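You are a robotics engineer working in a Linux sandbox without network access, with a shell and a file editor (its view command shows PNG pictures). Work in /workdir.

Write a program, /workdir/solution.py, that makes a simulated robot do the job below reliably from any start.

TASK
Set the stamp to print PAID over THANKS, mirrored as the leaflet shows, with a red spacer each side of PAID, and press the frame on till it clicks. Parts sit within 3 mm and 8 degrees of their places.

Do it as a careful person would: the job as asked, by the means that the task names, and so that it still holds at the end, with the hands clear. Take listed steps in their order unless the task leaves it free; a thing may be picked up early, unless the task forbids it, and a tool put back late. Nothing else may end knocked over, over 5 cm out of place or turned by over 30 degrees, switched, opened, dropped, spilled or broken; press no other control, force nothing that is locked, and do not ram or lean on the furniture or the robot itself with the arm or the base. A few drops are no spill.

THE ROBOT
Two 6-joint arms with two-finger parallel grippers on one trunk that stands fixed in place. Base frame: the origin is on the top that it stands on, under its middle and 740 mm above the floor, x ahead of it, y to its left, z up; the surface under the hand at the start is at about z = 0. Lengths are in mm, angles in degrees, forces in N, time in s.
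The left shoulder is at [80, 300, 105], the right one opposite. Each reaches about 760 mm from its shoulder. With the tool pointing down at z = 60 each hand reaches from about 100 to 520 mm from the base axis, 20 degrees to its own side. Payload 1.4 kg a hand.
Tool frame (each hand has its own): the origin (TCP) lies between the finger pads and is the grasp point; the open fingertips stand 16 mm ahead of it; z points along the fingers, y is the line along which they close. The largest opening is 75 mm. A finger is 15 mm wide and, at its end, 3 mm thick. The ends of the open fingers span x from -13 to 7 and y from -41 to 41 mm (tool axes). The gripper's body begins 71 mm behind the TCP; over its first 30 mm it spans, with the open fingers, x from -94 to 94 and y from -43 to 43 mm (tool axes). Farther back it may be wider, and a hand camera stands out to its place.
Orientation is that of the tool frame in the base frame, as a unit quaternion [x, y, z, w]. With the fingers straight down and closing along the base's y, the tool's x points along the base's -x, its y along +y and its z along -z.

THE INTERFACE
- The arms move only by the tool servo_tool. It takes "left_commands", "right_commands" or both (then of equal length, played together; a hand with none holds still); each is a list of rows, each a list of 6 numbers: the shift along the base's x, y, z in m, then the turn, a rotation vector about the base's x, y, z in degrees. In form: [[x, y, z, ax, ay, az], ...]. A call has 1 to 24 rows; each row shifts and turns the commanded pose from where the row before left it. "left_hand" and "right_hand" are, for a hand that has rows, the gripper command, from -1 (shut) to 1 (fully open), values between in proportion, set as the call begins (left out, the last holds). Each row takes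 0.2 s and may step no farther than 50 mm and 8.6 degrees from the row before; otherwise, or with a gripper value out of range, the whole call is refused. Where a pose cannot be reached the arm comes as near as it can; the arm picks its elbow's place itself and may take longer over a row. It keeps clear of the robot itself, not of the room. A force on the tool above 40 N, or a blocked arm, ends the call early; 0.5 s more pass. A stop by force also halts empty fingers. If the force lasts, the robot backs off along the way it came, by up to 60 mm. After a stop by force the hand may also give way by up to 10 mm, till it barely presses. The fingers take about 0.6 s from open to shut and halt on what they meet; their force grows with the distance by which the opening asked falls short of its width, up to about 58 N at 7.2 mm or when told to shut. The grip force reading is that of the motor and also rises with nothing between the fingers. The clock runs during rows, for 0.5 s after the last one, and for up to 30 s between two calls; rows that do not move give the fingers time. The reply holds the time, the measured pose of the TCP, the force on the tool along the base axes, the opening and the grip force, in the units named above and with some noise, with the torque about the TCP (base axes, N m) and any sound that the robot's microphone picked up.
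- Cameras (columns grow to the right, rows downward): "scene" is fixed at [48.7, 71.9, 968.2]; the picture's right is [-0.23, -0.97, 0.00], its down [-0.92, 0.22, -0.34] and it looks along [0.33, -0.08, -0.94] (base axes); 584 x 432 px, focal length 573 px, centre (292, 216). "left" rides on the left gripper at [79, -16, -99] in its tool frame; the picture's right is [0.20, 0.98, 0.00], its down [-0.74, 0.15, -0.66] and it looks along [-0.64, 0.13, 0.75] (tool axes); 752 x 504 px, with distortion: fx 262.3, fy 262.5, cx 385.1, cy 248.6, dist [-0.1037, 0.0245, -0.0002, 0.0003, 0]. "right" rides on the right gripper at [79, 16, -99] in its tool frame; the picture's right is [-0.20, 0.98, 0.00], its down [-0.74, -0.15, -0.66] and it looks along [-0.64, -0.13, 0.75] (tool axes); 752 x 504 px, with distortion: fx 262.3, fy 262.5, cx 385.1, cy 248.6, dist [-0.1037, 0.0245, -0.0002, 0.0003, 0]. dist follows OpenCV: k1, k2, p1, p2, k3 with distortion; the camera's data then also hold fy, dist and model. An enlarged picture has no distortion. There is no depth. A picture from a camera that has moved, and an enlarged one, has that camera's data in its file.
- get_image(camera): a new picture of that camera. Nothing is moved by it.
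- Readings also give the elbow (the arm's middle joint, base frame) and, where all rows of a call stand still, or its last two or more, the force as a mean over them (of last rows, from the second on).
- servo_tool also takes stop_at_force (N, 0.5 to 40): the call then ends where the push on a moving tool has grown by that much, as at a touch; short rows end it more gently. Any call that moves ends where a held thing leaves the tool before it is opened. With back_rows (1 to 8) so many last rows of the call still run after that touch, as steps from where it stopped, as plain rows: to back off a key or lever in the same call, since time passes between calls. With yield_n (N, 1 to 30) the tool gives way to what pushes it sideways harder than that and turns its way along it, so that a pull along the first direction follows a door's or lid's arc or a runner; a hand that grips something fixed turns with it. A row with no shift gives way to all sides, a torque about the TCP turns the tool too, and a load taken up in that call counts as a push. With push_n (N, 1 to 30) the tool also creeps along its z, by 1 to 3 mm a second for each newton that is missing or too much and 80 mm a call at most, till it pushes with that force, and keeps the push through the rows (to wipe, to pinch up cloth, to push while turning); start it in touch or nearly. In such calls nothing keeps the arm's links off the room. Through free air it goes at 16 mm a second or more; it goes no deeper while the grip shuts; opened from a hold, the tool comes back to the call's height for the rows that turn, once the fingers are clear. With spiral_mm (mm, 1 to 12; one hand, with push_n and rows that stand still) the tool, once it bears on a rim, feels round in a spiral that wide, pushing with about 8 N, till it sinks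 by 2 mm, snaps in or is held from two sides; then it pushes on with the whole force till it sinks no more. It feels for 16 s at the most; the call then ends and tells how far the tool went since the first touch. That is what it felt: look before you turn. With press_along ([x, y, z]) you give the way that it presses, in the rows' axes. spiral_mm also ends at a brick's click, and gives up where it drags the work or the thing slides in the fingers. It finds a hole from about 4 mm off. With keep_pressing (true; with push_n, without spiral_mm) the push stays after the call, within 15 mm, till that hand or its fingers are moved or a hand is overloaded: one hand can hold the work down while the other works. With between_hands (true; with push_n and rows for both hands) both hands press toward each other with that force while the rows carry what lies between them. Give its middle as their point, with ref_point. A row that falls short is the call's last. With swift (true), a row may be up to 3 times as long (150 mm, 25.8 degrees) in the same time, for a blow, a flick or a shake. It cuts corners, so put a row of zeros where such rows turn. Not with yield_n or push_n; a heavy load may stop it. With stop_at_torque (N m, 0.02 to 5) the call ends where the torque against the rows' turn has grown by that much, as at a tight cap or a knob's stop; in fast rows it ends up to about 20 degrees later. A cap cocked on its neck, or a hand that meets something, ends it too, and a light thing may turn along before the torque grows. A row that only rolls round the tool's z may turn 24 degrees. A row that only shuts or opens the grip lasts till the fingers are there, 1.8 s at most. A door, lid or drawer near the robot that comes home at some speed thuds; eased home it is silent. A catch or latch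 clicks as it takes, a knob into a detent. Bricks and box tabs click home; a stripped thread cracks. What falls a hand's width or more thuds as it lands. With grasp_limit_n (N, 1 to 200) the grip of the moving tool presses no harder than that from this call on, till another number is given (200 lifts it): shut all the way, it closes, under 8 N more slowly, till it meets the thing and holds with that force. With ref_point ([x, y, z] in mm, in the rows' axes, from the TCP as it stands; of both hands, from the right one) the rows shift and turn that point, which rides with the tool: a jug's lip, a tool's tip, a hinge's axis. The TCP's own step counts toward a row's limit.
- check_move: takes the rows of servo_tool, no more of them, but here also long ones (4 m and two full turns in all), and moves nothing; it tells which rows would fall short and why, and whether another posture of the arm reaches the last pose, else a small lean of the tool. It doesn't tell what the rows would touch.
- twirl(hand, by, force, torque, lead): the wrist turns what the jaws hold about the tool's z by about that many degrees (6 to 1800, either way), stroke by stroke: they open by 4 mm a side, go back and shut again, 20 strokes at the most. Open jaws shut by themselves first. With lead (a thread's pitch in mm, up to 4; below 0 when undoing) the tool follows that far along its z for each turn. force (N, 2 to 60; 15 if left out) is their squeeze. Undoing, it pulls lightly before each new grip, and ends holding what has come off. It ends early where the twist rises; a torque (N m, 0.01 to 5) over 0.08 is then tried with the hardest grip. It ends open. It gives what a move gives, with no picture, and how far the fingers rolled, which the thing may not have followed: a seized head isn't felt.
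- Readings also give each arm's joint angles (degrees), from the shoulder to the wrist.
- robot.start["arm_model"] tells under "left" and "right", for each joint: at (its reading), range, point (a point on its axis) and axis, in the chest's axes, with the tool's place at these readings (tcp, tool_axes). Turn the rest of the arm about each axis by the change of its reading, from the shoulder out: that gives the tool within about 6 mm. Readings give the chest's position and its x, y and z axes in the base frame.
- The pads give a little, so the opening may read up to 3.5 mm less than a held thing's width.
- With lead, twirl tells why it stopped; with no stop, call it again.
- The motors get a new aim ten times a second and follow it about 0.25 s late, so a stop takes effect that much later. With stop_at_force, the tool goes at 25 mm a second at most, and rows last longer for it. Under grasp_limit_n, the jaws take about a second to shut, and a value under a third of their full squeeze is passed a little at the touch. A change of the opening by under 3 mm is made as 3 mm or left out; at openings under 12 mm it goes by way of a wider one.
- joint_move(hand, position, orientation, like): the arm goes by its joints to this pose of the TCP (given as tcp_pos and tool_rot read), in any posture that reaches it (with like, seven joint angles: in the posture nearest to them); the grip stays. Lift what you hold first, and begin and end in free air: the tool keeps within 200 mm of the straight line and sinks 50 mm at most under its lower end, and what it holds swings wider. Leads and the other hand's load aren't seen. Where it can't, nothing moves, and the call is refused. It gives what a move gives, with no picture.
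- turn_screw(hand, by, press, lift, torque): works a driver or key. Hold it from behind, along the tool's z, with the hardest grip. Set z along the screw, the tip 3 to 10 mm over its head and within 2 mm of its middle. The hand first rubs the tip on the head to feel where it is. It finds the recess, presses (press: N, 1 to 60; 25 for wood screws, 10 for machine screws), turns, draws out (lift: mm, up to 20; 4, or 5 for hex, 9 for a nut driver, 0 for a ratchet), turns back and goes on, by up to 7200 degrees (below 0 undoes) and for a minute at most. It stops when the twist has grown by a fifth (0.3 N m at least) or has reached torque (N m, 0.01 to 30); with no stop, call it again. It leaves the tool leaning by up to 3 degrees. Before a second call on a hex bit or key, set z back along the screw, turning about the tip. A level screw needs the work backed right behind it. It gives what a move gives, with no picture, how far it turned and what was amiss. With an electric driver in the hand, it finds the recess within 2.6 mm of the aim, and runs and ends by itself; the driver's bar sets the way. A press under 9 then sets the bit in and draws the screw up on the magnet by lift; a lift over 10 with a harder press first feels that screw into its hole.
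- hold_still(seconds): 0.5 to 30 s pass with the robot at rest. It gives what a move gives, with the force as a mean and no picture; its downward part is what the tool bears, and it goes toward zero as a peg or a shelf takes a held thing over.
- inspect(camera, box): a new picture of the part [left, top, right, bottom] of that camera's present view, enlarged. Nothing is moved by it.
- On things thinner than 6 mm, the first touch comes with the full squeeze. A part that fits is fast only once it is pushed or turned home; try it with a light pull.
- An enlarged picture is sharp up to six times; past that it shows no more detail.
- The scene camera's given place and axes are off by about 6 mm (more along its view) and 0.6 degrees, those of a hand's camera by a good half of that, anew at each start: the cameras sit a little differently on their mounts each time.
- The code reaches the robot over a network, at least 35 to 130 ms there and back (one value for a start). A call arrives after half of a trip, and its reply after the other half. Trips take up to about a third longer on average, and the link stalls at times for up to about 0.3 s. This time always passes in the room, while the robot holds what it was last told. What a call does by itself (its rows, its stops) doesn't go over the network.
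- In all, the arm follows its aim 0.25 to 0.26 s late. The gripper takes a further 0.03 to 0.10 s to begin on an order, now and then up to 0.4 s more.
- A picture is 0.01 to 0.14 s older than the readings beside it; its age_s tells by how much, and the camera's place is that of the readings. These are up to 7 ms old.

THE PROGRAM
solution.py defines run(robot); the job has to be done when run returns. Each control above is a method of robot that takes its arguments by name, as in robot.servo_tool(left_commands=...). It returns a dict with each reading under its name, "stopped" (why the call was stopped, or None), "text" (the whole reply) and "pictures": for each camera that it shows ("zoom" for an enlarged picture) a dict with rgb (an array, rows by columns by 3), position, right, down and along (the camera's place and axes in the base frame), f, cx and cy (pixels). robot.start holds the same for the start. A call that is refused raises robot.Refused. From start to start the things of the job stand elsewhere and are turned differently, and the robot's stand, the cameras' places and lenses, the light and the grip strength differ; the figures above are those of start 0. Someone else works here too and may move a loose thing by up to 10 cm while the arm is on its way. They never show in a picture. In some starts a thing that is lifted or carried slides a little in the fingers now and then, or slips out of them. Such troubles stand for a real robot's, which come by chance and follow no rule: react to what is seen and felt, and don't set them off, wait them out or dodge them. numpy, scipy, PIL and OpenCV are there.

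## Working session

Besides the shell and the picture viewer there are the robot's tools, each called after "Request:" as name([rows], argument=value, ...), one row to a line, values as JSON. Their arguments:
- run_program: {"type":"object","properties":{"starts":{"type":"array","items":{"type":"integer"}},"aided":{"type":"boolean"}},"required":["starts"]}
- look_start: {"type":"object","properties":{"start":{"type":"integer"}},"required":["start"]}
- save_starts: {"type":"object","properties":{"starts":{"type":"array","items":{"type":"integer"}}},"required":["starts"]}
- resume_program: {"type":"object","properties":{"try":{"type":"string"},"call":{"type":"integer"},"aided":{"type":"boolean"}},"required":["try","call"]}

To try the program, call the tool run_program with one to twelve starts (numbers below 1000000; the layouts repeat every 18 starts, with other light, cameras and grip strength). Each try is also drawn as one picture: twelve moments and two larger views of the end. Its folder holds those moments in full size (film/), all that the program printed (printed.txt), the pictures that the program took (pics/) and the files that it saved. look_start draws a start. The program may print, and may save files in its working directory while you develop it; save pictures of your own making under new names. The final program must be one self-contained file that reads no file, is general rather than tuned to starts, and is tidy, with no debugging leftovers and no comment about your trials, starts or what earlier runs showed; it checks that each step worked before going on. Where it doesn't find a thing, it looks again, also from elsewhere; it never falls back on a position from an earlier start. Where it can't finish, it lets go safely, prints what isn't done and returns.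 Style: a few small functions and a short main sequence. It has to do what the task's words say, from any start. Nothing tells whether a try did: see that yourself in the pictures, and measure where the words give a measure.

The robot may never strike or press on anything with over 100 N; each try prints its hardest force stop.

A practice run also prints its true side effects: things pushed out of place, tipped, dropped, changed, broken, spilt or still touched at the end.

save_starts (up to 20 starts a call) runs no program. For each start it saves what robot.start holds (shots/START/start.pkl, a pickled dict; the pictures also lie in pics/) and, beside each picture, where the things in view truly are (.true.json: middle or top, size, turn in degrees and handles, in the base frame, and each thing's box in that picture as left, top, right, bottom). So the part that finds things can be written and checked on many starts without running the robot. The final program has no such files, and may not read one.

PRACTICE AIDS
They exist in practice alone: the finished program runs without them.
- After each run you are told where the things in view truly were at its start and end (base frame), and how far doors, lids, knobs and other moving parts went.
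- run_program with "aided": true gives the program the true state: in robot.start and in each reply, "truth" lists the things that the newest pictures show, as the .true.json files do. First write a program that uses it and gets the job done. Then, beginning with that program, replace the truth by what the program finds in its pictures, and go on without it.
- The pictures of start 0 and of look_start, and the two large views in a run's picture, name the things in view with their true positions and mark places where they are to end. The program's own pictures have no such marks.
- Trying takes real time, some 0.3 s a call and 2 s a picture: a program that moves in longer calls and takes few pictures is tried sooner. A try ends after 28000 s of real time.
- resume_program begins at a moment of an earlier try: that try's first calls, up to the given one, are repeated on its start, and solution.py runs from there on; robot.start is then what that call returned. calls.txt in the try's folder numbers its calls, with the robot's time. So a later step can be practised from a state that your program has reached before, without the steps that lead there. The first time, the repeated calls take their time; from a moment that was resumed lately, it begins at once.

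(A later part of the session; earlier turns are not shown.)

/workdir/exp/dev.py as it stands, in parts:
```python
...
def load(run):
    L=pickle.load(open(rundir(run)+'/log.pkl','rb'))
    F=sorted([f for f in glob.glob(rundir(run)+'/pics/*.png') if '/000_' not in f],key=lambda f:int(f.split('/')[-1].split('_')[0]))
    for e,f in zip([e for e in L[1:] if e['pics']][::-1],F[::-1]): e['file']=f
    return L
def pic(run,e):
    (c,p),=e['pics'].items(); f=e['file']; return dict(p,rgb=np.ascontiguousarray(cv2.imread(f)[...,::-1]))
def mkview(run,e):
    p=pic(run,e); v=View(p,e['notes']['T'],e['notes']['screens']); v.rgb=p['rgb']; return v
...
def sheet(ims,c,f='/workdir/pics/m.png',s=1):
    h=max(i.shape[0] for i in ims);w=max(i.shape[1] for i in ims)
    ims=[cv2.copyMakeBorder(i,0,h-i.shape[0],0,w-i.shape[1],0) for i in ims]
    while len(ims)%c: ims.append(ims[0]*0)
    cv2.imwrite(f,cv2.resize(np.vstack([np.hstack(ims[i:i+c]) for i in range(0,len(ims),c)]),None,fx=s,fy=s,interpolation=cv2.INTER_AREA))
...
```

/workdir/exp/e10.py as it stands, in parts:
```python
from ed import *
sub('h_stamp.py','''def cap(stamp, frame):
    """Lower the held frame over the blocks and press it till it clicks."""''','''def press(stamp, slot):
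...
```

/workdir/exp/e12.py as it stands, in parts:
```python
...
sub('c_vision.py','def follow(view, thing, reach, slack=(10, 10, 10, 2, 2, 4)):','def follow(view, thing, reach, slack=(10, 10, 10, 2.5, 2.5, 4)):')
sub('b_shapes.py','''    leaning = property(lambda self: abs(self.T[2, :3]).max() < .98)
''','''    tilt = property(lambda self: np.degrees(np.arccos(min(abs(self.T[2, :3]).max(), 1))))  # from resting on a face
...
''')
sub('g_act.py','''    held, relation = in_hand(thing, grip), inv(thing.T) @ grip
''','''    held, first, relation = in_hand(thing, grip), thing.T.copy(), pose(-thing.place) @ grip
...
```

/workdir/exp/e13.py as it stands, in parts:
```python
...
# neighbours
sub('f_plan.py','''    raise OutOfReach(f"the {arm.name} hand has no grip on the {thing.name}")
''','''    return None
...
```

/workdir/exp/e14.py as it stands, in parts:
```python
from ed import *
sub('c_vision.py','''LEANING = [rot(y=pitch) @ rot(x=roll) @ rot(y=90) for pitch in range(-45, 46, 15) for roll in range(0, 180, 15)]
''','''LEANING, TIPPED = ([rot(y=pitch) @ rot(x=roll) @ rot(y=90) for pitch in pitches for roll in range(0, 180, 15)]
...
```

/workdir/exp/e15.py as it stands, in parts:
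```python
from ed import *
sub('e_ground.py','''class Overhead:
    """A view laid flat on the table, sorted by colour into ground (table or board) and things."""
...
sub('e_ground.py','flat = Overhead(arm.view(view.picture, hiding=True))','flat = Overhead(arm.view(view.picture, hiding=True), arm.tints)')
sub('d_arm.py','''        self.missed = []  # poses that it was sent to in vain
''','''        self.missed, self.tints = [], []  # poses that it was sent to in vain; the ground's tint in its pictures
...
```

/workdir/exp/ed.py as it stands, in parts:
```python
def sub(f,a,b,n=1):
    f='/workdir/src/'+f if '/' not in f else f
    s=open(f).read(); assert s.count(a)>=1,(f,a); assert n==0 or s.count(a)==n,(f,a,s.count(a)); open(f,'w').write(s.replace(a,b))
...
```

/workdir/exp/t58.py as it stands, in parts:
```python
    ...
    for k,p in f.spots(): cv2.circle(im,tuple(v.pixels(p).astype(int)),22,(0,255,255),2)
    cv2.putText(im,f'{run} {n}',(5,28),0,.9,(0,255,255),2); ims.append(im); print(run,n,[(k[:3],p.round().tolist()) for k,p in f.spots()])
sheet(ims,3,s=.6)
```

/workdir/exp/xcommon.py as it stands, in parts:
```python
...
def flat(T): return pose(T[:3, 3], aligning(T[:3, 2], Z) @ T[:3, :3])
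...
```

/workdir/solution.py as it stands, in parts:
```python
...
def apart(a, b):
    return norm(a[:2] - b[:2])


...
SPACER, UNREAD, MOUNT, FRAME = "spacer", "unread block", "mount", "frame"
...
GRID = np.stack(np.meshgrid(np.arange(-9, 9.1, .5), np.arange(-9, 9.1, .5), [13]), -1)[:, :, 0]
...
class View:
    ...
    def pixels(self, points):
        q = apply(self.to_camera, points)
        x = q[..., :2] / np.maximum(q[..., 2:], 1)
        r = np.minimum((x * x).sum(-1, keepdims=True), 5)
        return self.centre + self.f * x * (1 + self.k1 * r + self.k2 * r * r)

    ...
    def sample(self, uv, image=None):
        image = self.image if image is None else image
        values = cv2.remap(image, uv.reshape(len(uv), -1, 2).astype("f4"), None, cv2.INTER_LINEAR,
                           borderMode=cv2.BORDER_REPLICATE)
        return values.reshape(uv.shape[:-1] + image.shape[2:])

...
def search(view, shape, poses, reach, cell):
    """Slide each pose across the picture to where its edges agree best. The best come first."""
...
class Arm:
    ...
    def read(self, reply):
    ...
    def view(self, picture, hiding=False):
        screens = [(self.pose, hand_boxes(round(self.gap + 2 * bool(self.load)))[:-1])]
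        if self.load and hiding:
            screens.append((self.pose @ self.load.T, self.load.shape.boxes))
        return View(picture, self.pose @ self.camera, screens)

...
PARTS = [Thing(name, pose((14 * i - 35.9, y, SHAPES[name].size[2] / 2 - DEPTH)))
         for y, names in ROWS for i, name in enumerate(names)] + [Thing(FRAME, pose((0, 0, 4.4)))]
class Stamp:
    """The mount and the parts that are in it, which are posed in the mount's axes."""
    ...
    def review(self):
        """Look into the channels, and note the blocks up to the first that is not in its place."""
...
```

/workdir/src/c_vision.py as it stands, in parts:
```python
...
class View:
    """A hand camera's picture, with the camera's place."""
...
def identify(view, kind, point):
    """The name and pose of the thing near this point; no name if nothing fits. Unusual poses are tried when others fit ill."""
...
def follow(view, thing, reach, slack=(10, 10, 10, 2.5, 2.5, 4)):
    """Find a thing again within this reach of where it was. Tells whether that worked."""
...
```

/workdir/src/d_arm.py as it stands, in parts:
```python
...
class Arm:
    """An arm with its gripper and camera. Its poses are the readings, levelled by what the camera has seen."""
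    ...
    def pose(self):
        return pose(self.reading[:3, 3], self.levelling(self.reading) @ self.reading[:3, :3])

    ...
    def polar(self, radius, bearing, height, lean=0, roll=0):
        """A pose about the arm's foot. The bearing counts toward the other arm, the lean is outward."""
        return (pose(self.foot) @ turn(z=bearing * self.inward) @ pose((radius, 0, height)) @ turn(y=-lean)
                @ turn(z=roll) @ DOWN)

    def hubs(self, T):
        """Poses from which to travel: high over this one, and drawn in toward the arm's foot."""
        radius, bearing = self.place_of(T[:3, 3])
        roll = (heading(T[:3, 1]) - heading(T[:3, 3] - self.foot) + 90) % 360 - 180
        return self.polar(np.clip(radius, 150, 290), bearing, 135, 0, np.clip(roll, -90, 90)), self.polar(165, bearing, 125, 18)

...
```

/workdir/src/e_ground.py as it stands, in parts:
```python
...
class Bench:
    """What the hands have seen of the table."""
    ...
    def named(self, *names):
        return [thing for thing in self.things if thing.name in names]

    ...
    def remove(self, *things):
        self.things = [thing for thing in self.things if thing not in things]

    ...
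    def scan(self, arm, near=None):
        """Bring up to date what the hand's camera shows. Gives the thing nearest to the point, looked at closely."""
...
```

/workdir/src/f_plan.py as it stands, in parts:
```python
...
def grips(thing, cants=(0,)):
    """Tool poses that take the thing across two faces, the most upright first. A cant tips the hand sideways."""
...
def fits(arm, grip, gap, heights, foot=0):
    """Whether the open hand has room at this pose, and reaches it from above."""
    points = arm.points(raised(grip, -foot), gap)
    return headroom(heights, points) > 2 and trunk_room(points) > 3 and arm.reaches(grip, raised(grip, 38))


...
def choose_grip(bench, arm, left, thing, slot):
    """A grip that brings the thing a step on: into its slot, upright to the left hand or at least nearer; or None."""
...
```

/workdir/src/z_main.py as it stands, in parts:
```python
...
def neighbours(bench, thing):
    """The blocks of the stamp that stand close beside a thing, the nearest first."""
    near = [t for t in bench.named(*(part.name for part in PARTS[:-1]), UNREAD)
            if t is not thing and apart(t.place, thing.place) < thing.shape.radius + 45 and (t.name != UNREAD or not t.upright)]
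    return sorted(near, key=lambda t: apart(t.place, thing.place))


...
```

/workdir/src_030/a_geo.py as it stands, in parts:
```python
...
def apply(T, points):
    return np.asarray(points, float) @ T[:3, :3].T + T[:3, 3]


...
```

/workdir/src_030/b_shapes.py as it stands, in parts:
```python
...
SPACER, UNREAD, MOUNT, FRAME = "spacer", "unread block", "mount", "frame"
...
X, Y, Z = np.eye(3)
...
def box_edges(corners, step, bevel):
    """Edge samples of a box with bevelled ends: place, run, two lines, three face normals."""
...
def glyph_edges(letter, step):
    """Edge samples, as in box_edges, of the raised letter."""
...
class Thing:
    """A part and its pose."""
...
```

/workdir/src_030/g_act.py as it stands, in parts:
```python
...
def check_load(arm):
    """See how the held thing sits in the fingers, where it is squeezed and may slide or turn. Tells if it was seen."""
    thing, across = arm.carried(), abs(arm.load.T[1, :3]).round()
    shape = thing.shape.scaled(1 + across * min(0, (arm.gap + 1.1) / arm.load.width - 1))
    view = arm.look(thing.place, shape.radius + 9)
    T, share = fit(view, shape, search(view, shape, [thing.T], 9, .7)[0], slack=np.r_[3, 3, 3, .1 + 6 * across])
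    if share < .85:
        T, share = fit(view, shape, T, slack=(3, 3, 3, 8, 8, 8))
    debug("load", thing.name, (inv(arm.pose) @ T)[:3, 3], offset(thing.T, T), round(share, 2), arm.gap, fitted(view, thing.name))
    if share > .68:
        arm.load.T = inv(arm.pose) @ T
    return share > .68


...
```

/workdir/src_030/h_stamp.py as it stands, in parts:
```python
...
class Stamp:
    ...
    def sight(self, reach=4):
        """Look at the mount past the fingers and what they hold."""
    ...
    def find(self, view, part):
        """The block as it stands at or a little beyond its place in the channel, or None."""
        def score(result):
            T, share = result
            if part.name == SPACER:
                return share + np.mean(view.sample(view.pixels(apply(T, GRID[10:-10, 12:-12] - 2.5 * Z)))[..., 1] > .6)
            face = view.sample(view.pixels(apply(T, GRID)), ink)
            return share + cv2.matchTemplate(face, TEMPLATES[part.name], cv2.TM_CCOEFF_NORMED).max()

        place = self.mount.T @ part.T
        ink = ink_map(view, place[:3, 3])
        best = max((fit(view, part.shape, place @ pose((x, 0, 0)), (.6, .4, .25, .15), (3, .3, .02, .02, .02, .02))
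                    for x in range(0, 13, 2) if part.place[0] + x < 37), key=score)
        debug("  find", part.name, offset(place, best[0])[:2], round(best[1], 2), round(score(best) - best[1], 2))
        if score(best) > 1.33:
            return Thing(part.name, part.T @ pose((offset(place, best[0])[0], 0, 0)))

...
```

```bash
cd /workdir; grep SETBACK runs/031_start*/dbg.txt | sed 's/runs.031_//; s/dbg.txt//' ; cd exp; python - <<'E'
from dev import *
for d in sorted(glob.glob('/workdir/runs/031_start*')):
    L=pickle.load(open(d+'/log.pkl','rb'))
    for e in L:
        if e.get('stopped'): print(d[-3:],e['n'],e['stopped'][:110],{k:(v if 'hand' in k else len(v)) for k,v in e['args'].items() if 'hand' in k or 'commands' in k})
E
grep -c "take " ../runs/031_start*/dbg.txt; cat ../src/a_geo.py; cat ../build.py
```

```text
start119/:920 SETBACK the left hand has no grip on the unread block
start119/:936 SETBACK the unread block is not where it was
start121/:686 SETBACK the spacer has moved in the fingers
start121/:698 SETBACK the spacer has moved in the fingers
start121/:934 SETBACK the K is not in the fingers
start121/:1462 SETBACK the frame is not in the fingers
start131/:298 SETBACK the unread block is not where it was
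start132/:423 SETBACK the A is not in the fingers
start132/:581 SETBACK the left hand did not get down to the P
start132/:1409 SETBACK the T is not in the fingers
start143/:312 SETBACK the unread block is not in the fingers
start143/:771 SETBACK the right hand has no grip on the spacer
start143/:787 SETBACK the left hand has no grip on the spacer
start143/:1526 SETBACK the right hand did not get down to the T
start143/:1712 SETBACK the frame has moved in the fingers
start143/:1721 SETBACK the frame has moved in the fingers
start143/:1780 SETBACK the frame has moved in the fingers
start143/:1789 SETBACK the frame has moved in the fingers
start149/:688 SETBACK the spacer is not in the fingers
121 934 stopped in row 8 (left hand): the held thing left the tool; the commanded pose is now the measured one {'left_commands': 14}
121 1462 stopped in row 3 (left hand): the held thing left the tool; the commanded pose is now the measured one {'left_commands': 3}
121 1463 stopped in row 1 (left hand): the held thing left the tool; the commanded pose is now the measured one {'left_commands': 3}
132 423 stopped in row 3 (left hand): the held thing left the tool; the commanded pose is now the measured one {'left_commands': 3}
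132 1409 stopped in row 4 (left hand): the held thing left the tool; the commanded pose is now the measured one {'left_commands': 12}
143 1159 stopped in row 1 (right hand): the force on the tool passed its limit at 40 N (the readings are from after the {'right_hand': -1.0, 'right_commands': 5}
149 688 stopped in row 3 (right hand): the held thing left the tool; the commanded pose is now the measured one {'right_commands': 3}
../runs/031_start119/dbg.txt:30
../runs/031_start121/dbg.txt:32
../runs/031_start131/dbg.txt:27
../runs/031_start132/dbg.txt:37
../runs/031_start143/dbg.txt:37
../runs/031_start149/dbg.txt:30
from contextlib import suppress
from copy import copy
from functools import lru_cache
from itertools import cycle, islice, product

import cv2
import numpy as np
from numpy.linalg import inv, norm
from scipy.spatial.transform import Rotation


class Setback(Exception):
    """A step did not work."""


class OutOfReach(Setback):
    """This arm cannot do the step."""


class Slip(Setback):
    """The held thing has left the fingers."""

    def __init__(self, thing):
        super().__init__(f"the {thing.name} is not in the fingers")
        self.thing = thing


# ---------------------------------------------------------------- geometry (mm, degrees)


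def rot(x=0.0, y=0.0, z=0.0):
    """The rotation with this rotation vector."""
    return cv2.Rodrigues(np.radians([x, y, z], dtype=float))[0]


def rotvec(R):
    return Rotation.from_matrix(R[:3, :3]).as_rotvec(degrees=True)


def pose(p=(0, 0, 0), R=np.eye(3)):
    T = np.eye(4)
    T[:3, :3], T[:3, 3] = R, p
    return T


def turn(x=0.0, y=0.0, z=0.0):
    return pose(R=rot(x, y, z))


def raised(T, height):
    return pose((0, 0, height)) @ T


def apply(T, points):
    return np.asarray(points, float) @ T[:3, :3].T + T[:3, 3]


def nudge(T, d):
    return T @ pose(d[:3], rot(*d[3:]))


def offset(A, B):
    """Shift and turn from pose A to pose B, in A's axes."""
    M = inv(A) @ B
    return np.r_[M[:3, 3], rotvec(M)]


def unit(v):
    return v / (norm(v, axis=-1, keepdims=True) + 1e-9)


def apart(a, b):
    return norm(a[:2] - b[:2])


def heading(v):
    return np.degrees(np.arctan2(v[1], v[0]))


def aligning(a, b):
    """The least rotation that takes direction a to direction b."""
    axis = np.cross(a, b)
    return rot(*unit(axis) * np.degrees(np.arctan2(norm(axis), np.dot(a, b))))


def box(x, y, z):
    """A box from its ranges, as rows of least and greatest corner."""
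    return np.sort(np.array([x, y, z], float).T, axis=0)


def lattice_points(corners, pitch):
    """Points on a box's faces, at most this far apart."""
    points = np.array(list(product(*(np.linspace(a, b, int((b - a) / pitch) + 2) for a, b in corners.T))))
    return points[(points[:, None] == corners).any((1, 2))]


def hidden(points, eye, boxes):
    """Which points one of the boxes hides from the eye."""
    ray = (eye - points + 1e-9)[:, None]
    a, b = ((boxes[:, 0] + .1) - points[:, None]) / ray, ((boxes[:, 1] - .1) - points[:, None]) / ray
    return (np.maximum(np.minimum(a, b).max(2), 0) < np.minimum(np.maximum(a, b).min(2), 1)).any(1)

import sys,glob,re
parts=sorted(glob.glob('/workdir/src/[a-y]_*.py'))
args=sys.argv[1:]
if args==['final']: parts+=['/workdir/src/z_main.py']
elif not args: parts+=['/workdir/src/z_main.py','/workdir/exp/logger.py']
else: parts+=['/workdir/exp/'+a for a in args]+['/workdir/exp/logger.py']
s=''.join(open(p).read() for p in parts)
if args==['final']:
    s=re.sub(r'^ *debug\(.*\n','',s,flags=re.M); s=re.sub(r'\n{4,}','\n\n\n',s); assert 'debug' not in s and 'fitted' not in s
compile(s,'solution.py','exec'); open('/workdir/solution.py','w').write(s); print(len(s.splitlines()),'lines')
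```

```bash
cd /workdir; awk '$1>=1660 && $1<=1860' runs/031_start143/dbg.txt | grep -v "find\|align" | cut -c1-150 | head -40; python build.py final; awk 'length>125{print NR": "length}' solution.py | tr '\n' ' '; python - <<'E'
import ast,re
s=open('/workdir/solution.py').read(); t=ast.parse(s)
names=[n.name for n in ast.walk(t) if isinstance(n,(ast.FunctionDef,ast.ClassDef))]+[x.id for n in t.body if isinstance(n,ast.Assign) for tg in n.targets for x in ast.walk(tg) if isinstance(x,ast.Name)]+[a.name for n in t.body if isinstance(n,(ast.Import,ast.ImportFrom)) for a in n.names]
print('\nunused',[n for n in names if len(re.findall(r'\b%s\b'%n,s))<2])
print(sorted(((n.end_lineno-n.lineno+1,n.name) for n in ast.walk(t) if isinstance(n,ast.FunctionDef)),reverse=True)[:8])
print([l.strip() for l in s.splitlines() if re.search(r'trial|start \d|run \d|earlier run|open\(|pickle|truth',l)])
E
```

```text
1662 grip  -1.2  -0.1  -0.5   0.1  -0.1  -0.1 |
1665 load frame   4.0  -0.3  14.7 |   0.1   0.3   0.4  -0.4   0.0  -0.1 | 0.78 56.7 
1670 load frame   4.0  -0.3  14.6 |  -0.0   0.0   0.1  -0.1   0.2   0.0 | 0.75 56.7 
1694 take left frame 153.9  15.4  10.3 | 1.0
1697 target frame 153.9  15.4  10.3 |
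1705 grip   1.1  -0.5  -0.4   0.0   0.1   0.1 |
1708 load frame   2.7   0.3  14.8 |  -0.3  -1.0   0.0  -0.7  -0.0   0.3 | 0.79 56.7 
1712 load frame   2.6   0.3  15.3 |   0.1   0.0  -0.4   0.0  -0.1   0.2 | 0.66 56.7 
1712 SETBACK the frame has moved in the fingers
1717 load frame   2.7   0.3  15.0 |   0.1  -0.1  -0.2  -0.1   0.1  -0.0 | 0.73 56.7 
1721 load frame   2.6   0.3  15.3 |   0.3   0.1  -0.1   0.0  -0.1   0.1 | 0.67 56.7 
1721 SETBACK the frame has moved in the fingers
1726 load frame   2.7   0.4  15.1 |   0.1   0.0  -0.0   0.1  -0.0   0.1 | 0.72 56.7 
1731 load frame   2.6   0.3  15.1 |   0.0  -0.0  -0.0  -0.1  -0.1  -0.0 | 0.71 56.7 
1762 take left frame 272.5 249.9   4.8 | 1.0
1765 target frame 272.5 249.9   4.8 |
1773 grip   0.9   0.3  -0.7   0.1   0.3  -0.1 |
1776 load frame   2.6   0.5  15.3 |  -0.3  -0.4  -0.2  -1.0   0.5   0.1 | 0.68 56.7 
1780 load frame   2.6   0.4  15.3 |   0.3  -0.0   0.0   0.3   0.1   0.1 | 0.65 56.7 
1780 SETBACK the frame has moved in the fingers
1785 load frame   2.7   0.4  15.0 |  -0.1  -0.1   0.4   0.1   0.3  -0.1 | 0.72 56.7 
1789 load frame   2.6   0.5  15.3 |   0.1  -0.0  -0.0   0.2  -0.2   0.3 | 0.66 56.7 
1789 SETBACK the frame has moved in the fingers
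1794 load frame   2.7   0.4  15.0 |   0.1  -0.0   0.1   0.0  -0.0   0.0 | 0.72 56.7 
1799 load frame   2.7   0.4  15.1 |   0.0  -0.0  -0.1  -0.1  -0.0   0.0 | 0.7 56.7 
1494 lines
167: 130 400: 126 408: 129 416: 127 438: 127 632: 128 794: 126 810: 127 874: 138 1388: 128 1393: 127 1493: 127 
unused []
[(40, 'fit_next'), (28, 'search'), (27, 'take'), (27, 'scan'), (25, 'pick_up'), (25, 'fit'), (24, 'staging'), (23, 'route')]
[]
```

```bash
cd /workdir; python - <<'E'
import glob,numpy as np
for kind in ('frame','other'):
    R=[]
    for f in sorted(glob.glob('runs/0[23][0-9]_start*/dbg.txt')):
        if int(f[5:8])<26: continue
        for l in open(f):
            w=l.replace('unread block','U').replace('|',' ').split()
            if len(w)>12 and w[1]=='load' and (w[2]=='frame')==(kind=='frame'):
                v=list(map(float,w[3:14])); R.append(v)
                if v[9]<(.7 if kind=='frame' else .72): print(f[5:17],l.strip()[:130])
    R=np.array(R); print(kind,len(R),np.percentile(R[:,9],[0,1,5,25,50]))
E
```

```text
028_start85/ 1273 load frame   3.6   0.2  12.6 |   0.0  -0.4   0.3   0.4   0.3   0.0 | 0.67 57.0
028_start85/ 1279 load frame   3.7   0.1  12.2 |  -0.0  -0.1   0.4   0.6   0.2   0.2 | 0.68 57.0
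028_start85/ 1334 load frame   3.2   0.2  12.7 |   0.1  -0.1   0.1   0.3  -0.1  -0.1 | 0.69 57.0
030_start122 1338 load frame   2.5  -0.3  13.8 |   1.2   0.8  -0.5  -0.7  -0.2   0.5 | 0.68 56.9
030_start122 1344 load frame   2.5  -0.3  13.7 |   0.3  -0.2  -0.4  -1.1  -0.2   0.5 | 0.69 56.9
031_start143 1712 load frame   2.6   0.3  15.3 |   0.1   0.0  -0.4   0.0  -0.1   0.2 | 0.66 56.7
031_start143 1721 load frame   2.6   0.3  15.3 |   0.3   0.1  -0.1   0.0  -0.1   0.1 | 0.67 56.7
031_start143 1776 load frame   2.6   0.5  15.3 |  -0.3  -0.4  -0.2  -1.0   0.5   0.1 | 0.68 56.7
031_start143 1780 load frame   2.6   0.4  15.3 |   0.3  -0.0   0.0   0.3   0.1   0.1 | 0.65 56.7
031_start143 1789 load frame   2.6   0.5  15.3 |   0.1  -0.0  -0.0   0.2  -0.2   0.3 | 0.66 56.7
031_start143 1920 load frame   2.2   0.4  12.7 |  -0.1   0.0   0.6   0.3  -0.3   0.0 | 0.68 56.9
frame 238 [0.65   0.6637 0.7    0.74   0.78  ]
026_start74/ 717 load I   8.4  -2.3  17.2 |  -4.2  -2.9  -2.5  -5.3  -2.4  -4.3 | 0.62 14.3
026_start79/ 319 load unread block   0.4  -1.7  16.7 |   1.0  -2.3   2.0  -3.8  -0.4   3.9 | 0.7 14.2
030_start119 492 load unread block   2.8  -1.1   8.2 |   0.1   1.7  -1.3   0.4  -1.9   0.1 | 0.7 12.4
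030_start121 956 load K   1.8  -0.7  18.8 |   1.9  -1.1  -2.3  -0.7   5.3   0.8 | 0.71 15.5
030_start131 772 load unread block   2.1   1.2  10.6 |  -0.1   1.9  -1.5  -1.7  -0.9  -0.6 | 0.7 12.2
031_start131 231 load unread block   3.6   0.8   7.0 |  -0.5  -0.1  -0.1  -0.0  -0.3   0.2 | 0.69 12.2
other 2730 [0.62 0.76 0.82 0.88 0.91]
```

```bash
cd /workdir; python - <<'E'
import glob,numpy as np,pickle,re
S=[];C=[]
for f in sorted(glob.glob('runs/0[23][0-9]_start*/dbg.txt')):
    if int(f[5:8])<28: continue
    for l in open(f):
        w=l.replace('|',' ').split()
        if len(w)>5 and w[1]=='find': S.append((float(w[-2])+float(w[-1]),f[5:17],l.strip()))
        if len(w)>5 and w[1]=='closed': C.append(float(w[-1]))
        if 'follow failed' in l: print(f[5:17],l.strip())
v=np.array([s[0] for s in S]); print(np.histogram(v,np.arange(0.8,2.2,.05)))
for s in S:
    if 1.2<s[0]<1.47: print(round(s[0],2),s[1],s[2])
print(np.sort(C).round(2))
F={}
for d in sorted(glob.glob('runs/0[23][0-9]_start*')):
    if int(d[5:8])<29: continue
    for e in pickle.load(open(d+'/log.pkl','rb')):
        n=e.get('notes',{})
        for k,x in n.items():
            if k.startswith('fit'): F.setdefault((re.sub(r'\d','',k[3:]) if k[3:8] in('mount','frame') else 'block','spot' in n),[]).append(x[1])
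for k,x in F.items(): x=np.array(x); x=x[x>0]; print(k,len(x),np.percentile(x,[0,.3,1,5,50]).round(2))
E
```

```text
028_start92/ 373 follow failed unread block 0.29
028_start93/ 1741 follow failed mount 0.43
028_start97/ 213 follow failed unread block 0.66
028_start97/ 1405 follow failed frame 0.37
029_start102 909 follow failed A 0.09
029_start104 162 follow failed spacer 0.25
029_start107 208 follow failed D 0.09
029_start110 163 follow failed spacer 0.37
029_start110 832 follow failed unread block 0.65
029_start111 331 follow failed I 0.09
029_start99/ 289 follow failed A 0.2
030_start123 805 follow failed N 0.22
030_start129 236 follow failed D 0.33
030_start131 803 follow failed unread block 0.42
(array([  55,   42,   19,   14,   10,    5,    5,    3,    1,    0,    1,
          1,    0,    3,   10,   37,   77,  161,  320,  568,  841, 1027,
        599,  191,    0,    0,    0]), array([0.8 , 0.85, 0.9 , 0.95, 1.  , 1.05, 1.1 , 1.15, 1.2 , 1.25, 1.3 ,
       1.35, 1.4 , 1.45, 1.5 , 1.55, 1.6 , 1.65, 1.7 , 1.75, 1.8 , 1.85,
       1.9 , 1.95, 2.  , 2.05, 2.1 , 2.15]))
1.36 028_start81/ 459   find P   4.4   0.6 | 0.44 0.92
1.2 028_start81/ 926   find T  -0.9  -0.1 | 0.54 0.66
1.24 029_start99/ 913   find T  -0.8   0.0 | 0.53 0.71
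1.33 031_start143 670   find A   6.0   0.2 | 0.4 0.93
[0.83 0.87 0.88 0.89 0.9  0.91 0.91 0.91 0.91 0.92 0.92 0.92 0.93 0.93
 0.93 0.93 0.94 0.94 0.94 0.94 0.94 0.94 0.94 0.94 0.94 0.94 0.95 0.95
 0.95 0.95 0.95 0.95 0.96 0.96 0.96 0.96 0.97 0.98]
('block', True) 2433 [0.64 0.71 0.73 0.83 0.94]
('frame', True) 218 [0.77 0.77 0.77 0.8  0.91]
('mount', True) 390 [0.53 0.54 0.56 0.63 0.77]
('mount', False) 3823 [0.5  0.53 0.57 0.61 0.74]
('block', False) 3978 [0.09 0.53 0.6  0.69 0.9 ]
('frame', False) 291 [0.65 0.66 0.67 0.71 0.84]
```

```bash
cd /workdir; awk '$1>=640 && $1<=790' runs/031_start143/dbg.txt | grep -v "align" | cut -c1-130 | head -50; cd exp; python - <<'E'
from dev import *
ims=[]
for run,n in (('31:143',670),('28:81',459),('28:81',926),('29:99',913)):
    L=load(run); v=mkview(run,L[n]); im=np.ascontiguousarray(v.rgb[...,::-1]); cv2.putText(im,f'{run} {n}',(5,28),0,.9,(0,255,255),2); ims.append(im)
    print(run,[(t['name'][:9],t['centre'],t['tilt']) for t in L[n].get('truth') or [] if t['centre'][2]>30 and 'leaf' not in t['name']])
sheet(ims,2,s=.7)
E
```

```text
645 grip  -0.2  -0.1   0.3   0.1  -0.0   0.4 |
648 load A   6.1   0.4  16.4 |  -0.2   0.9   0.0   0.3   0.4  -0.5 | 0.83 13.9 
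652 load A   6.1   0.3  16.4 |   0.3  -0.0   0.3  -0.4   0.1  -0.7 | 0.85 13.9 
657 sink   5.8  -0.1  12.6   0.0   2.5  -0.0 |  -0.5  -1.9   0.0 | 1.5
659 sink   6.4  -0.6   8.3  -0.1   2.3  -0.0 |   0.1   0.2   1.4 | 1.5
661 sink   5.1   0.6   1.2   0.0   2.3  -0.1 |   1.1   0.2   1.6 | 1.5
661 close   5.1   0.6   1.2   0.0   2.3  -0.1 |   1.1   0.2   1.6 | 0
663 close   5.1   0.5   1.2  -0.2   1.7   0.5 |   3.0  -0.8   2.8 | 5.9
665 close   4.1   0.5   1.3  -0.3   0.5   0.7 |   1.6  -1.3   1.9 | 11.0
670   find spacer   1.4  -0.0 | 0.85 1.0
670   find D   1.6   0.1 | 0.76 0.96
670   find I   2.0  -0.2 | 0.8 0.98
670   find A   6.0   0.2 | 0.4 0.93
670   find P   7.6  -0.6 | 0.43 0.39
676 take right P 429.3 -130.6  19.1 | 1.0
678 target P 429.3 -130.6  19.1 |
686 grip   0.7  -0.3   0.4  -0.2  -0.0   0.0 |
689 load P   2.7  -0.3  15.4 |   1.2  -0.1   0.7  -0.1  -0.1  -0.0 | 0.88 12.2 
697 load P   2.6  -0.3  15.6 |  -0.0  -0.1  -0.2   0.1  -0.0   0.0 | 0.94 12.2 
721 take left P 154.4  14.7  16.9 | 1.0
724 target P 154.4  14.7  16.9 |
732 grip  -0.1  -0.3  -0.7   0.4   0.2   0.0 |
735 load P   7.7   0.4  15.7 |  -1.7   1.8   0.8   1.0  -0.8   0.8 | 0.84 13.9 
740 load P   7.3   0.3  16.4 |   0.8  -0.2  -0.5  -1.0   0.5  -1.8 | 0.85 13.9 
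749 sink   9.8  -0.1  13.1   0.2   2.7  -0.1 |  -0.2   0.8  -1.7 | 1.5
751 sink  10.3  -0.6   8.9   0.1   2.3  -0.2 |   0.2  -0.6   1.1 | 1.5
753 sink  10.2  -0.4   3.8   0.2   2.1  -0.3 |   1.4   0.1   0.2 | 1.5
755 sink  10.4  -0.6   1.9   0.1   2.0  -0.3 |  -0.8   0.3   0.3 | 1.5
755 close  10.4  -0.6   1.9   0.1   2.0  -0.3 |  -0.8   0.3   0.3 | 0
757 close   9.9  -0.3   1.0   0.0   1.6  -0.1 |   1.2   0.8   1.6 | 5.4
759 close   7.3  -0.3   1.0  -0.3   0.7   0.1 |   2.0  -0.9   1.0 | 8.8
764   find spacer   1.4   0.0 | 0.86 1.0
764   find D   1.6   0.1 | 0.78 0.96
764   find I   2.0  -0.1 | 0.82 0.98
764   find A   5.8  -0.2 | 0.83 0.93
764   find P   8.3  -0.2 | 0.64 0.94
764   find spacer   2.9  -0.1 | 0.1 0.0
770 take right spacer 337.6 -67.2   7.2 | 0.0
771 SETBACK the right hand has no grip on the spacer
781   find spacer   1.3   0.0 | 0.84 1.0
781   find D   1.6   0.2 | 0.79 0.98
781   find I   2.0   0.0 | 0.8 0.99
781   find A   5.8  -0.1 | 0.83 0.96
781   find P   8.4  -0.1 | 0.8 0.93
781   find spacer   1.0   0.1 | 0.44 0.0
786 beside mount 344.9  44.7  35.4 | 353.4  47.4  33.4 |
786 take left spacer 345.1 -44.4   5.0 | 0.0
787 SETBACK the left hand has no grip on the spacer
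31:143 [('blank spa', [311.0, 50.0, 37.0], 0), ('letter a ', [357.0, 55.0, 40.0], 6), ('letter i ', [339.0, 52.0, 39.0], 0), ('letter d ', [325.0, 51.0, 39.0], 0)]
28:81 [('letter p ', [283.0, 223.0, 39.0], 0), ('letter a ', [275.0, 212.0, 39.0], 0), ('letter i ', [268.0, 200.0, 39.0], 0), ('letter d ', [261.0, 188.0, 39.0], 0), ('blank spa', [253.0, 176.0, 37.0], 0)]
28:81 [('blank spa', [290.0, 236.0, 37.0], 0), ('letter p ', [283.0, 223.0, 39.0], 0), ('letter a ', [275.0, 211.0, 39.0], 0), ('letter i ', [268.0, 200.0, 39.0], 0), ('letter d ', [260.0, 188.0, 39.0], 0), ('blank spa', [253.0, 176.0, 37.0], 0), ('letter h ', [309.0, 207.0, 39.0], 0), ('letter a ', [302.0, 195.0, 39.0], 0), ('letter n ', [294.0, 183.0, 39.0], 0), ('letter k ', [287.0, 171.0, 39.0], 0), ('letter s ', [279.0, 159.0, 39.0], 0)]
29:99 [('blank spa', [290.0, 235.0, 37.0], 0), ('letter p ', [283.0, 223.0, 39.0], 0), ('letter a ', [275.0, 212.0, 39.0], 0), ('letter i ', [268.0, 200.0, 39.0], 0), ('letter d ', [260.0, 188.0, 39.0], 0), ('blank spa', [253.0, 176.0, 37.0], 0), ('letter h ', [309.0, 207.0, 39.0], 0), ('letter a ', [301.0, 195.0, 39.0], 0), ('letter n ', [294.0, 183.0, 39.0], 0), ('letter k ', [287.0, 171.0, 39.0], 0), ('letter s ', [279.0, 159.0, 39.0], 0)]
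```

View /workdir/pics/m.png

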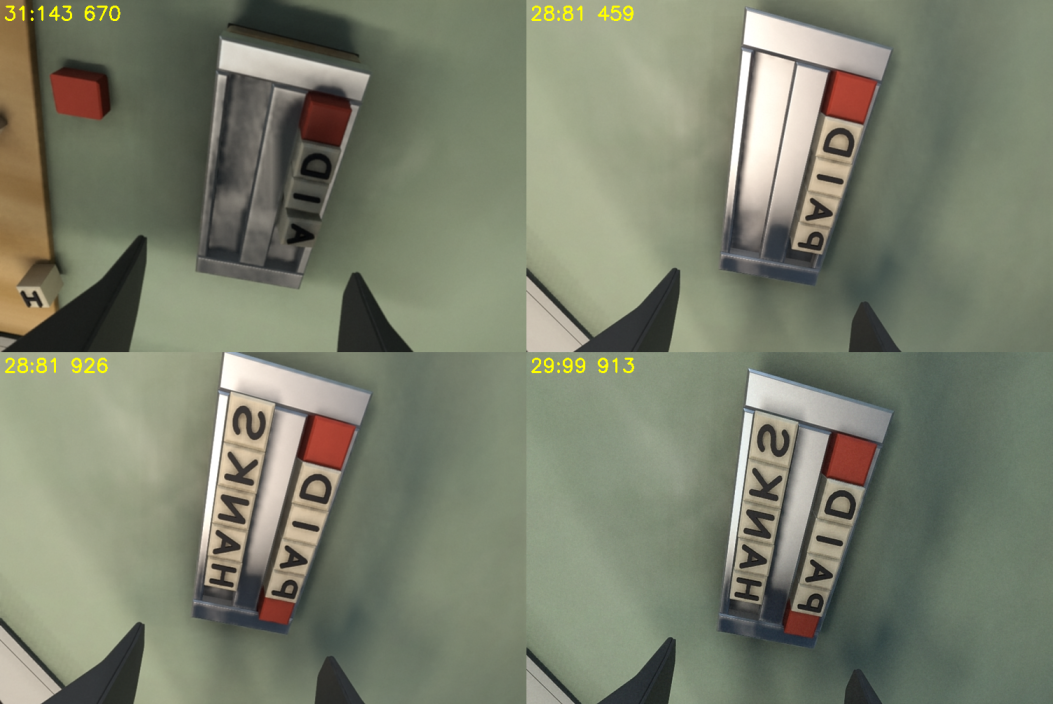

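```bash
cd /workdir; python - <<'E'
import glob,numpy as np
S=[]
for f in sorted(glob.glob('runs/0[23][0-9]_start*/dbg.txt')):
    if int(f[5:8])<24: continue
    for l in open(f):
        w=l.replace('|',' ').split()
        if len(w)>5 and w[1]=='find': S.append((float(w[-2]),float(w[-1]),f[5:17],l.strip()))
v=np.array([s[:2] for s in S]); pres=v.sum(1)>1.325
for w in (0,.25,.4,.5,.7,1):
    sc=w*v[:,0]+v[:,1]; print(w,np.sort(sc[pres])[:6].round(2),np.sort(sc[~pres])[-6:].round(2))
sc=.5*v[:,0]+v[:,1]
for i in np.argsort(abs(sc-1.05))[:12]: print(round(sc[i],2),S[i][2:])
E
```

```text
0 [0.67 0.85 0.89 0.89 0.89 0.89] [0.74 0.75 0.75 0.75 0.76 0.78]
0.25 [0.9  1.03 1.03 1.05 1.07 1.07] [0.84 0.85 0.86 0.86 0.87 0.88]
0.4 [1.05 1.09 1.1  1.14 1.16 1.16] [0.91 0.92 0.92 0.93 0.94 0.94]
0.5 [1.13 1.14 1.14 1.2  1.21 1.22] [0.95 0.96 0.98 0.98 0.98 0.98]
0.7 [1.21 1.23 1.31 1.32 1.33 1.33] [1.04 1.05 1.06 1.07 1.08 1.08]
1 [1.33 1.36 1.47 1.48 1.5  1.52] [1.18 1.18 1.2  1.21 1.22 1.24]
0.98 ('026_start55/', '1274   find T  -0.6   0.4 | 0.47 0.75')
0.98 ('024_start34/', '830   find A  -1.1   0.5 | 0.46 0.75')
0.98 ('026_start74/', '1423   find T  -1.0  -0.2 | 0.4 0.78')
0.98 ('029_start99/', '913   find T  -0.8   0.0 | 0.53 0.71')
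1.13 ('031_start143', '670   find A   6.0   0.2 | 0.4 0.93')
0.96 ('030_start127', '1281   find T  -0.8   0.3 | 0.41 0.76')
1.14 ('028_start93/', '1600   find S   0.6  -0.1 | 0.94 0.67')
1.14 ('028_start81/', '459   find P   4.4   0.6 | 0.44 0.92')
0.95 ('026_start76/', '1035   find T  -0.4  -0.2 | 0.4 0.75')
0.94 ('028_start92/', '1310   find T  -1.4   0.2 | 0.43 0.73')
0.93 ('028_start81/', '926   find T  -0.9  -0.1 | 0.54 0.66')
0.93 ('024_start38/', '1342   find T  -1.6   0.1 | 0.38 0.74')
```

```bash
cd /workdir; rm -rf src_031; cp -r src src_031; cd exp; cat > e16.py <<'E'
from ed import *
sub('h_stamp.py','''                return share + np.mean(view.sample(view.pixels(apply(T, GRID[10:-10, 12:-12] - 2.5 * Z)))[..., 1] > .6)''','''                return share / 2 + np.mean(view.sample(view.pixels(apply(T, GRID[10:-10, 12:-12] - 2.5 * Z)))[..., 1] > .6)''')
sub('h_stamp.py','return share + cv2.matchTemplate','return share / 2 + cv2.matchTemplate')
sub('h_stamp.py','round(score(best) - best[1], 2))','round(score(best) - best[1] / 2, 2))')
sub('h_stamp.py','if score(best) > 1.33:','if score(best) > 1.05:')
sub('g_act.py','''    if share > .68:
        arm.load.T = inv(arm.pose) @ T
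    return share > .68
''','''    seen = share > (.55 if thing.name == FRAME else .68)
    if seen:
        arm.load.T = inv(arm.pose) @ T
    return seen
''')
sub('a_geo.py','''from contextlib import suppress
''','''"""Sets the stamp to print PAID over THANKS and presses its frame on.

The hand cameras survey the table and read the blocks. Each part is brought to the left hand, by way of the table where it
lies out of reach or has to be stood up, and is steered into its place by sight. The mount is checked after every part.
"""

from contextlib import suppress
''')
E
python e16.py; cd ..; python build.py final; awk 'length>124{print NR": "$0}' solution.py
```

```text
1501 lines
173:         self.rows = self.own_rows = np.array([*(e for b in boxes for e in box_edges(b, step, bevel)), *glyph_edges(letter, step)])
406:     patch = view.sample(view.pixels(point + GRID * (1.5, 1.5, 0) @ view.T[:3, :3].T), cv2.GaussianBlur(view.image, (0, 0), 2))
414:              for scale in ((1, .94, 1.06) if len(rests) < 4 else (1,)) for yaw in range(0, 360 if kind == MOUNT else 180, pitch)]
422:     """The name and pose of the thing near this point; no name if nothing fits. Unusual poses are tried when others fit ill."""
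444:         fits = [fit(view, thing.shape, top @ turn(x, y) @ inv(top) @ T, slack=slack) for x, y in product((0, -8, 8), repeat=2)]
638:         return self.polar(np.clip(radius, 150, 290), bearing, 135, 0, np.clip(roll, -90, 90)), self.polar(165, bearing, 125, 18)
793:         self.remove(old, *self.named(*{name} & {MOUNT, FRAME}), *(t for t in self.named(None) if apart(t.place, point) < 25))
800:         shifts = np.array([(point - t.place) * (1, 1, 0) for t in things for _, point in spots if apart(point, t.place) < 35])
801:         agreeing = max((shifts[norm(shifts - shift, axis=1) < 7] for shift in sorted(shifts, key=norm)), key=len, default=[])
816:         self.steep[better], self.ground[better], self.step[better] = flat.steep[better], flat.ground[better], flat.step[better]
880:             yield (pose([*thing.place[:2], thing.foot + tips + 7 * np.sin(np.radians(abs(lean)))], np.c_[np.cross(Z, across), across, -Z])
1395:             if t is not thing and apart(t.place, thing.place) < thing.shape.radius + 45 and (t.name != UNREAD or not t.upright)]
1400:     """Take the part, or else a block that has to be stood up to be read, or one that is in the way. Arms take turns trying."""
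1500:         print(f"Not done: {reason}. Still to go in: {', '.join(part.name for part in PARTS[len(stamp.parts):]) or 'nothing'}.")
```

```bash
cd /workdir/exp; cat > e17.py <<'E'
from ed import *
sub('b_shapes.py','''        self.rows = self.own_rows = np.array([*(e for b in boxes for e in box_edges(b, step, bevel)), *glyph_edges(letter, step)])
''','''        edges = [edge for corners in boxes for edge in box_edges(corners, step, bevel)]
        self.rows = self.own_rows = np.array([*edges, *glyph_edges(letter, step)])
''')
sub('c_vision.py','''    patch = view.sample(view.pixels(point + GRID * (1.5, 1.5, 0) @ view.T[:3, :3].T), cv2.GaussianBlur(view.image, (0, 0), 2))
''','''    uv = view.pixels(point + GRID * (1.5, 1.5, 0) @ view.T[:3, :3].T)
    patch = view.sample(uv, cv2.GaussianBlur(view.image, (0, 0), 2))
''')
sub('c_vision.py','''else (1,)) for yaw in''','''else (1,))
             for yaw in''')
sub('c_vision.py','''no name if nothing fits. Unusual poses are tried when others fit ill."""''','''no name if nothing fits. Unusual poses are tried last."""''')
sub('c_vision.py','''@ inv(top) @ T, slack=slack) for x, y in''','''@ inv(top) @ T, slack=slack)
                for x, y in''')
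sub('d_arm.py','''        return self.polar(np.clip(radius, 150, 290), bearing, 135, 0, np.clip(roll, -90, 90)), self.polar(165, bearing, 125, 18)
''','''        high = self.polar(np.clip(radius, 150, 290), bearing, 135, 0, np.clip(roll, -90, 90))
        return high, self.polar(165, bearing, 125, 18)
''')
sub('e_ground.py','''        self.remove(old, *self.named(*{name} & {MOUNT, FRAME}), *(t for t in self.named(None) if apart(t.place, point) < 25))
''','''        nameless = [t for t in self.named(None) if apart(t.place, point) < 25]
        self.remove(old, *self.named(*{name} & {MOUNT, FRAME}), *nameless)
''')
sub('e_ground.py','''        shifts = np.array([(point - t.place) * (1, 1, 0) for t in things for _, point in spots if apart(point, t.place) < 35])
        agreeing = max((shifts[norm(shifts - shift, axis=1) < 7] for shift in sorted(shifts, key=norm)), key=len, default=[])
''','''        shifts = np.array([(p - t.place) * (1, 1, 0) for t in things for _, p in spots if apart(p, t.place) < 35])
        groups = (shifts[norm(shifts - shift, axis=1) < 7] for shift in sorted(shifts, key=norm))
        agreeing = max(groups, key=len, default=[])
''')
sub('e_ground.py','''        self.steep[better], self.ground[better], self.step[better] = flat.steep[better], flat.ground[better], flat.step[better]
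''','''        for noted, seen in ((self.steep, flat.steep), (self.ground, flat.ground), (self.step, flat.step)):
            noted[better] = seen[better]
''')
sub('f_plan.py','''            yield (pose([*thing.place[:2], thing.foot + tips + 7 * np.sin(np.radians(abs(lean)))], np.c_[np.cross(Z, across), across, -Z])
''','''            height = thing.foot + tips + 7 * np.sin(np.radians(abs(lean)))
            yield (pose([*thing.place[:2], height], np.c_[np.cross(Z, across), across, -Z])
''')
sub('z_main.py','''    near = [t for t in bench.named(*(part.name for part in PARTS[:-1]), UNREAD)
            if t is not thing and apart(t.place, thing.place) < thing.shape.radius + 45 and (t.name != UNREAD or not t.upright)]
''','''    blocks = bench.named(*(part.name for part in PARTS[:-1])) + [t for t in bench.named(UNREAD) if not t.upright]
    near = [t for t in blocks if t is not thing and apart(t.place, thing.place) < thing.shape.radius + 45]
''')
sub('z_main.py','''or one that is in the way. Arms take turns trying."""''','''or one that is in the part's way."""''')
sub('z_main.py','''        print(f"Not done: {reason}. Still to go in: {', '.join(part.name for part in PARTS[len(stamp.parts):]) or 'nothing'}.")
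''','''        missing = ", ".join(part.name for part in PARTS[len(stamp.parts):])
        print(f"Not done: {reason}. Still to go in: {missing or 'nothing'}.")
''')
E
python e17.py; cd ..; python build.py final; diff -r src_031 src | grep -c '^[<>]'; cd exp; cat > t60.py <<'E'
# smoke test of the final build's edited functions on logged data
import dev, importlib.util, numpy as np, pickle
from dev import load, pic
spec=importlib.util.spec_from_file_location('S','/workdir/solution.py'); S=importlib.util.module_from_spec(spec); spec.loader.exec_module(S)
run='31:143'; L=load(run)
def view(e): return S.View(pic(run,e),e['notes']['T'],e['notes']['screens'])
start=pickle.load(open('/workdir/shots/17/start.pkl','rb'))
class R:
    def __init__(s): s.start=start
    def check_move(s,**k): return {'text':'ok'}
arm=S.Arm(R(),'right'); left=S.Arm(R(),'left'); b=S.Bench()
n0=[e['n'] for e in L if e['kind']=='get_image'][1]; it=iter([e for e in L[n0:] if 'file' in e]); cur={}
G=view(L[n0]); Z=[e for e in L if 'spot' in e.get('notes',{})]
def look(point=None,radius=0,hiding=False):
    if point is None: return G
    return view(min(Z[:40],key=lambda e:S.apart(e['notes']['spot'][1],point)))
arm.look=look; arm.view=lambda p,hiding=False:G
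print(b.scan(arm), b.scan(arm)); print([(t.name,t.place.round().tolist()) for t in b.things], b.ground.sum(), b.steep.max(), b.step.sum())
t=b.named(*S.GLYPHS)[0]; print([x.name for x in S.neighbours(b,t)], len(list(S.grips(t))), len(arm.hubs(arm.pose)))
g=S.choose_grip(b,arm,left,t,S.pose()); print(g is not None)
e=[e for e in L[:700] if any(k.startswith('fitmount') for k in e.get('notes',{}))][-1]; st=S.Stamp(b,left)
st.mount.T=[v for k,v in L[670]['notes'].items() if k.startswith('fitmount')][0][0]; st.overlook=lambda: view(L[670]); st.review(); print([(p.name,round(p.place[0],1)) for p in st.parts])
print(S.follow(view(Z[0]),S.Thing(*S.identify(view(Z[0]),*Z[0]['notes']['spot'])),5))
E
python t60.py; sed -n '/the job/,$p' ../solution.py
```

```text
1511 lines
59
<S.Thing object at 0x7fef25a843d0> <S.Thing object at 0x7fef240d06b0>
[('I', [285.0, -135.0, 19.0]), ('S', [227.0, -82.0, 20.0]), ('L', [362.0, -235.0, 17.0]), ('spacer', [346.0, -56.0, 5.0]), ('spacer', [395.0, -313.0, 16.0]), ('P', [441.0, -127.0, 20.0]), ('unread block', [447.0, -350.0, 6.0]), ('H', [456.0, -88.0, 20.0]), ('A', [500.0, -121.0, 19.0]), ('E', [309.0, -174.0, 18.0])] 34184 0.9999961056969373 1941
[] 28 2
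True
[('spacer', np.float64(-34.5)), ('D', np.float64(-20.3)), ('I', np.float64(-5.9)), ('A', np.float64(12.1))]
True
# ---------------------------------------------------------------- the job


def look_for(bench, arms, *names):
    """Unless such a thing is known, survey the table anew, from other poses each time."""
    if not bench.named(*names):
        bench.things, swing = bench.named(MOUNT), next(bench.swings)
        park(bench, arms[0])
        for arm in arms[::-1]:
            survey(bench, arm, swing)
    if not bench.named(*names):
        raise Setback(f"no {names[0]} is in sight")


def neighbours(bench, thing):
    """The blocks of the stamp that stand close beside a thing, the nearest first."""
    blocks = bench.named(*(part.name for part in PARTS[:-1])) + [t for t in bench.named(UNREAD) if not t.upright]
    near = [t for t in blocks if t is not thing and apart(t.place, thing.place) < thing.shape.radius + 45]
    return sorted(near, key=lambda t: apart(t.place, thing.place))


def pick_up(bench, arms, name, slot):
    """Take the part, or else a block that has to be stood up to be read, or one that is in the part's way."""
    def rank(choice):
        thing, arm = choice
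        from_left, from_right = (apart(thing.place, one.foot) for one in arms)
        for_left = from_left < max(410, from_right) or apart(thing.place, bench.staged) < 40
        return arm.misses(thing.place), thing.name != name, not thing.upright, from_left, (arm is left) != for_left

    left, names = arms[0], [name] + [UNREAD] * (name in GLYPHS)
    look_for(bench, arms, *names)
    thing, arm = min(product(bench.named(*names), arms), key=rank)
    park(bench, arms[arm is left])
    try:
        thing = approach(bench, arm, thing)
        if thing.name not in names:
            return
        arm.grip(thing.shape.size[1] + 12)
        for target in [thing] + (neighbours(bench, thing) if arm.misses(thing.place) else []):
            grip = choose_grip(bench, arm, left, target, slot)
            if grip is not None:
                return take(bench, arm, target, grip)
        raise OutOfReach(f"the {arm.name} hand has no grip on the {thing.name}")
    except OutOfReach:
        arm.missed.append(thing.T)
        raise


def back_off(arms):
    for arm in arms:
        if arm.pose[2, 3] < 85:
            with suppress(Slip):
                lift(arm, 40)


def fit_next(bench, arms, stamp, unsure):
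    """Get the next part to the left hand, by way of the table if need be, and put it in."""
    (left, right), count, tries, setbacks, stale = arms, len(stamp.parts), 0, 0, False
    bench.staged, bench.tried = np.zeros(3), []
    for step in range(1, 60):
        stale |= step % 15 == 0
        try:
            if unsure:
                look_for(bench, arms, MOUNT)
                park(bench, right)
                stamp.locate()
                unsure = left.holds(FRAME)
                if not unsure:
                    stamp.review()
            if len(stamp.parts) > count:
                return
            part, holder = PARTS[len(stamp.parts)], next((arm for arm in arms if arm.load), None)
            place = stamp.mount.T @ stamp.entry(part)
            seen = holder and check_load(holder)
            ready = seating(bench, left, left.load, place) if left.holds(part.name) and seen and tries < 2 else None
            if ready is not None:
                left.load.T, tries = ready, tries + 1
                (cap if part.name == FRAME else seat)(stamp, part)
                unsure = False
            elif holder:
                set_down(bench, holder, left)
                tries = 0
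            else:
                if stale:
                    bench.things, stale = bench.named(MOUNT), False
                pick_up(bench, arms, part.name, place)
        except Setback as setback:
            setbacks, unsure = setbacks + 1, len(stamp.parts) < len(PARTS)
            back_off(arms)
            if setbacks > 14:
                raise
            stale |= setbacks % 4 == 0
            if isinstance(setback, Slip):
                bench.things.append(setback.thing)
    raise Setback("too many steps were needed")


def withdraw(bench, arms):
    """Set down whatever is still held, and take the hands clear."""
    for arm in arms:
        with suppress(Setback):
            if arm.load:
                set_down(bench, arm, arms[0])
        park(bench, arm)
        with suppress(Slip):
            if arm.load:
                lower(arm, 150)
                let_go(arm)


def run(robot):
    arms, bench = [Arm(robot, name) for name in ("left", "right")], Bench()
    stamp = Stamp(bench, arms[0])
    try:
        for arm in arms:
            calibrate(arm)
        while len(stamp.parts) < len(PARTS):
            fit_next(bench, arms, stamp, unsure=not stamp.parts)
        if not stamp.closed():
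            raise Setback("the frame has clicked but is not seen to lie flat")
        print("Done: the blocks are in and the frame has clicked.")
    except (Setback, robot.Refused) as reason:
        missing = ", ".join(part.name for part in PARTS[len(stamp.parts):])
        print(f"Not done: {reason}. Still to go in: {missing or 'nothing'}.")
    withdraw(bench, arms)
```

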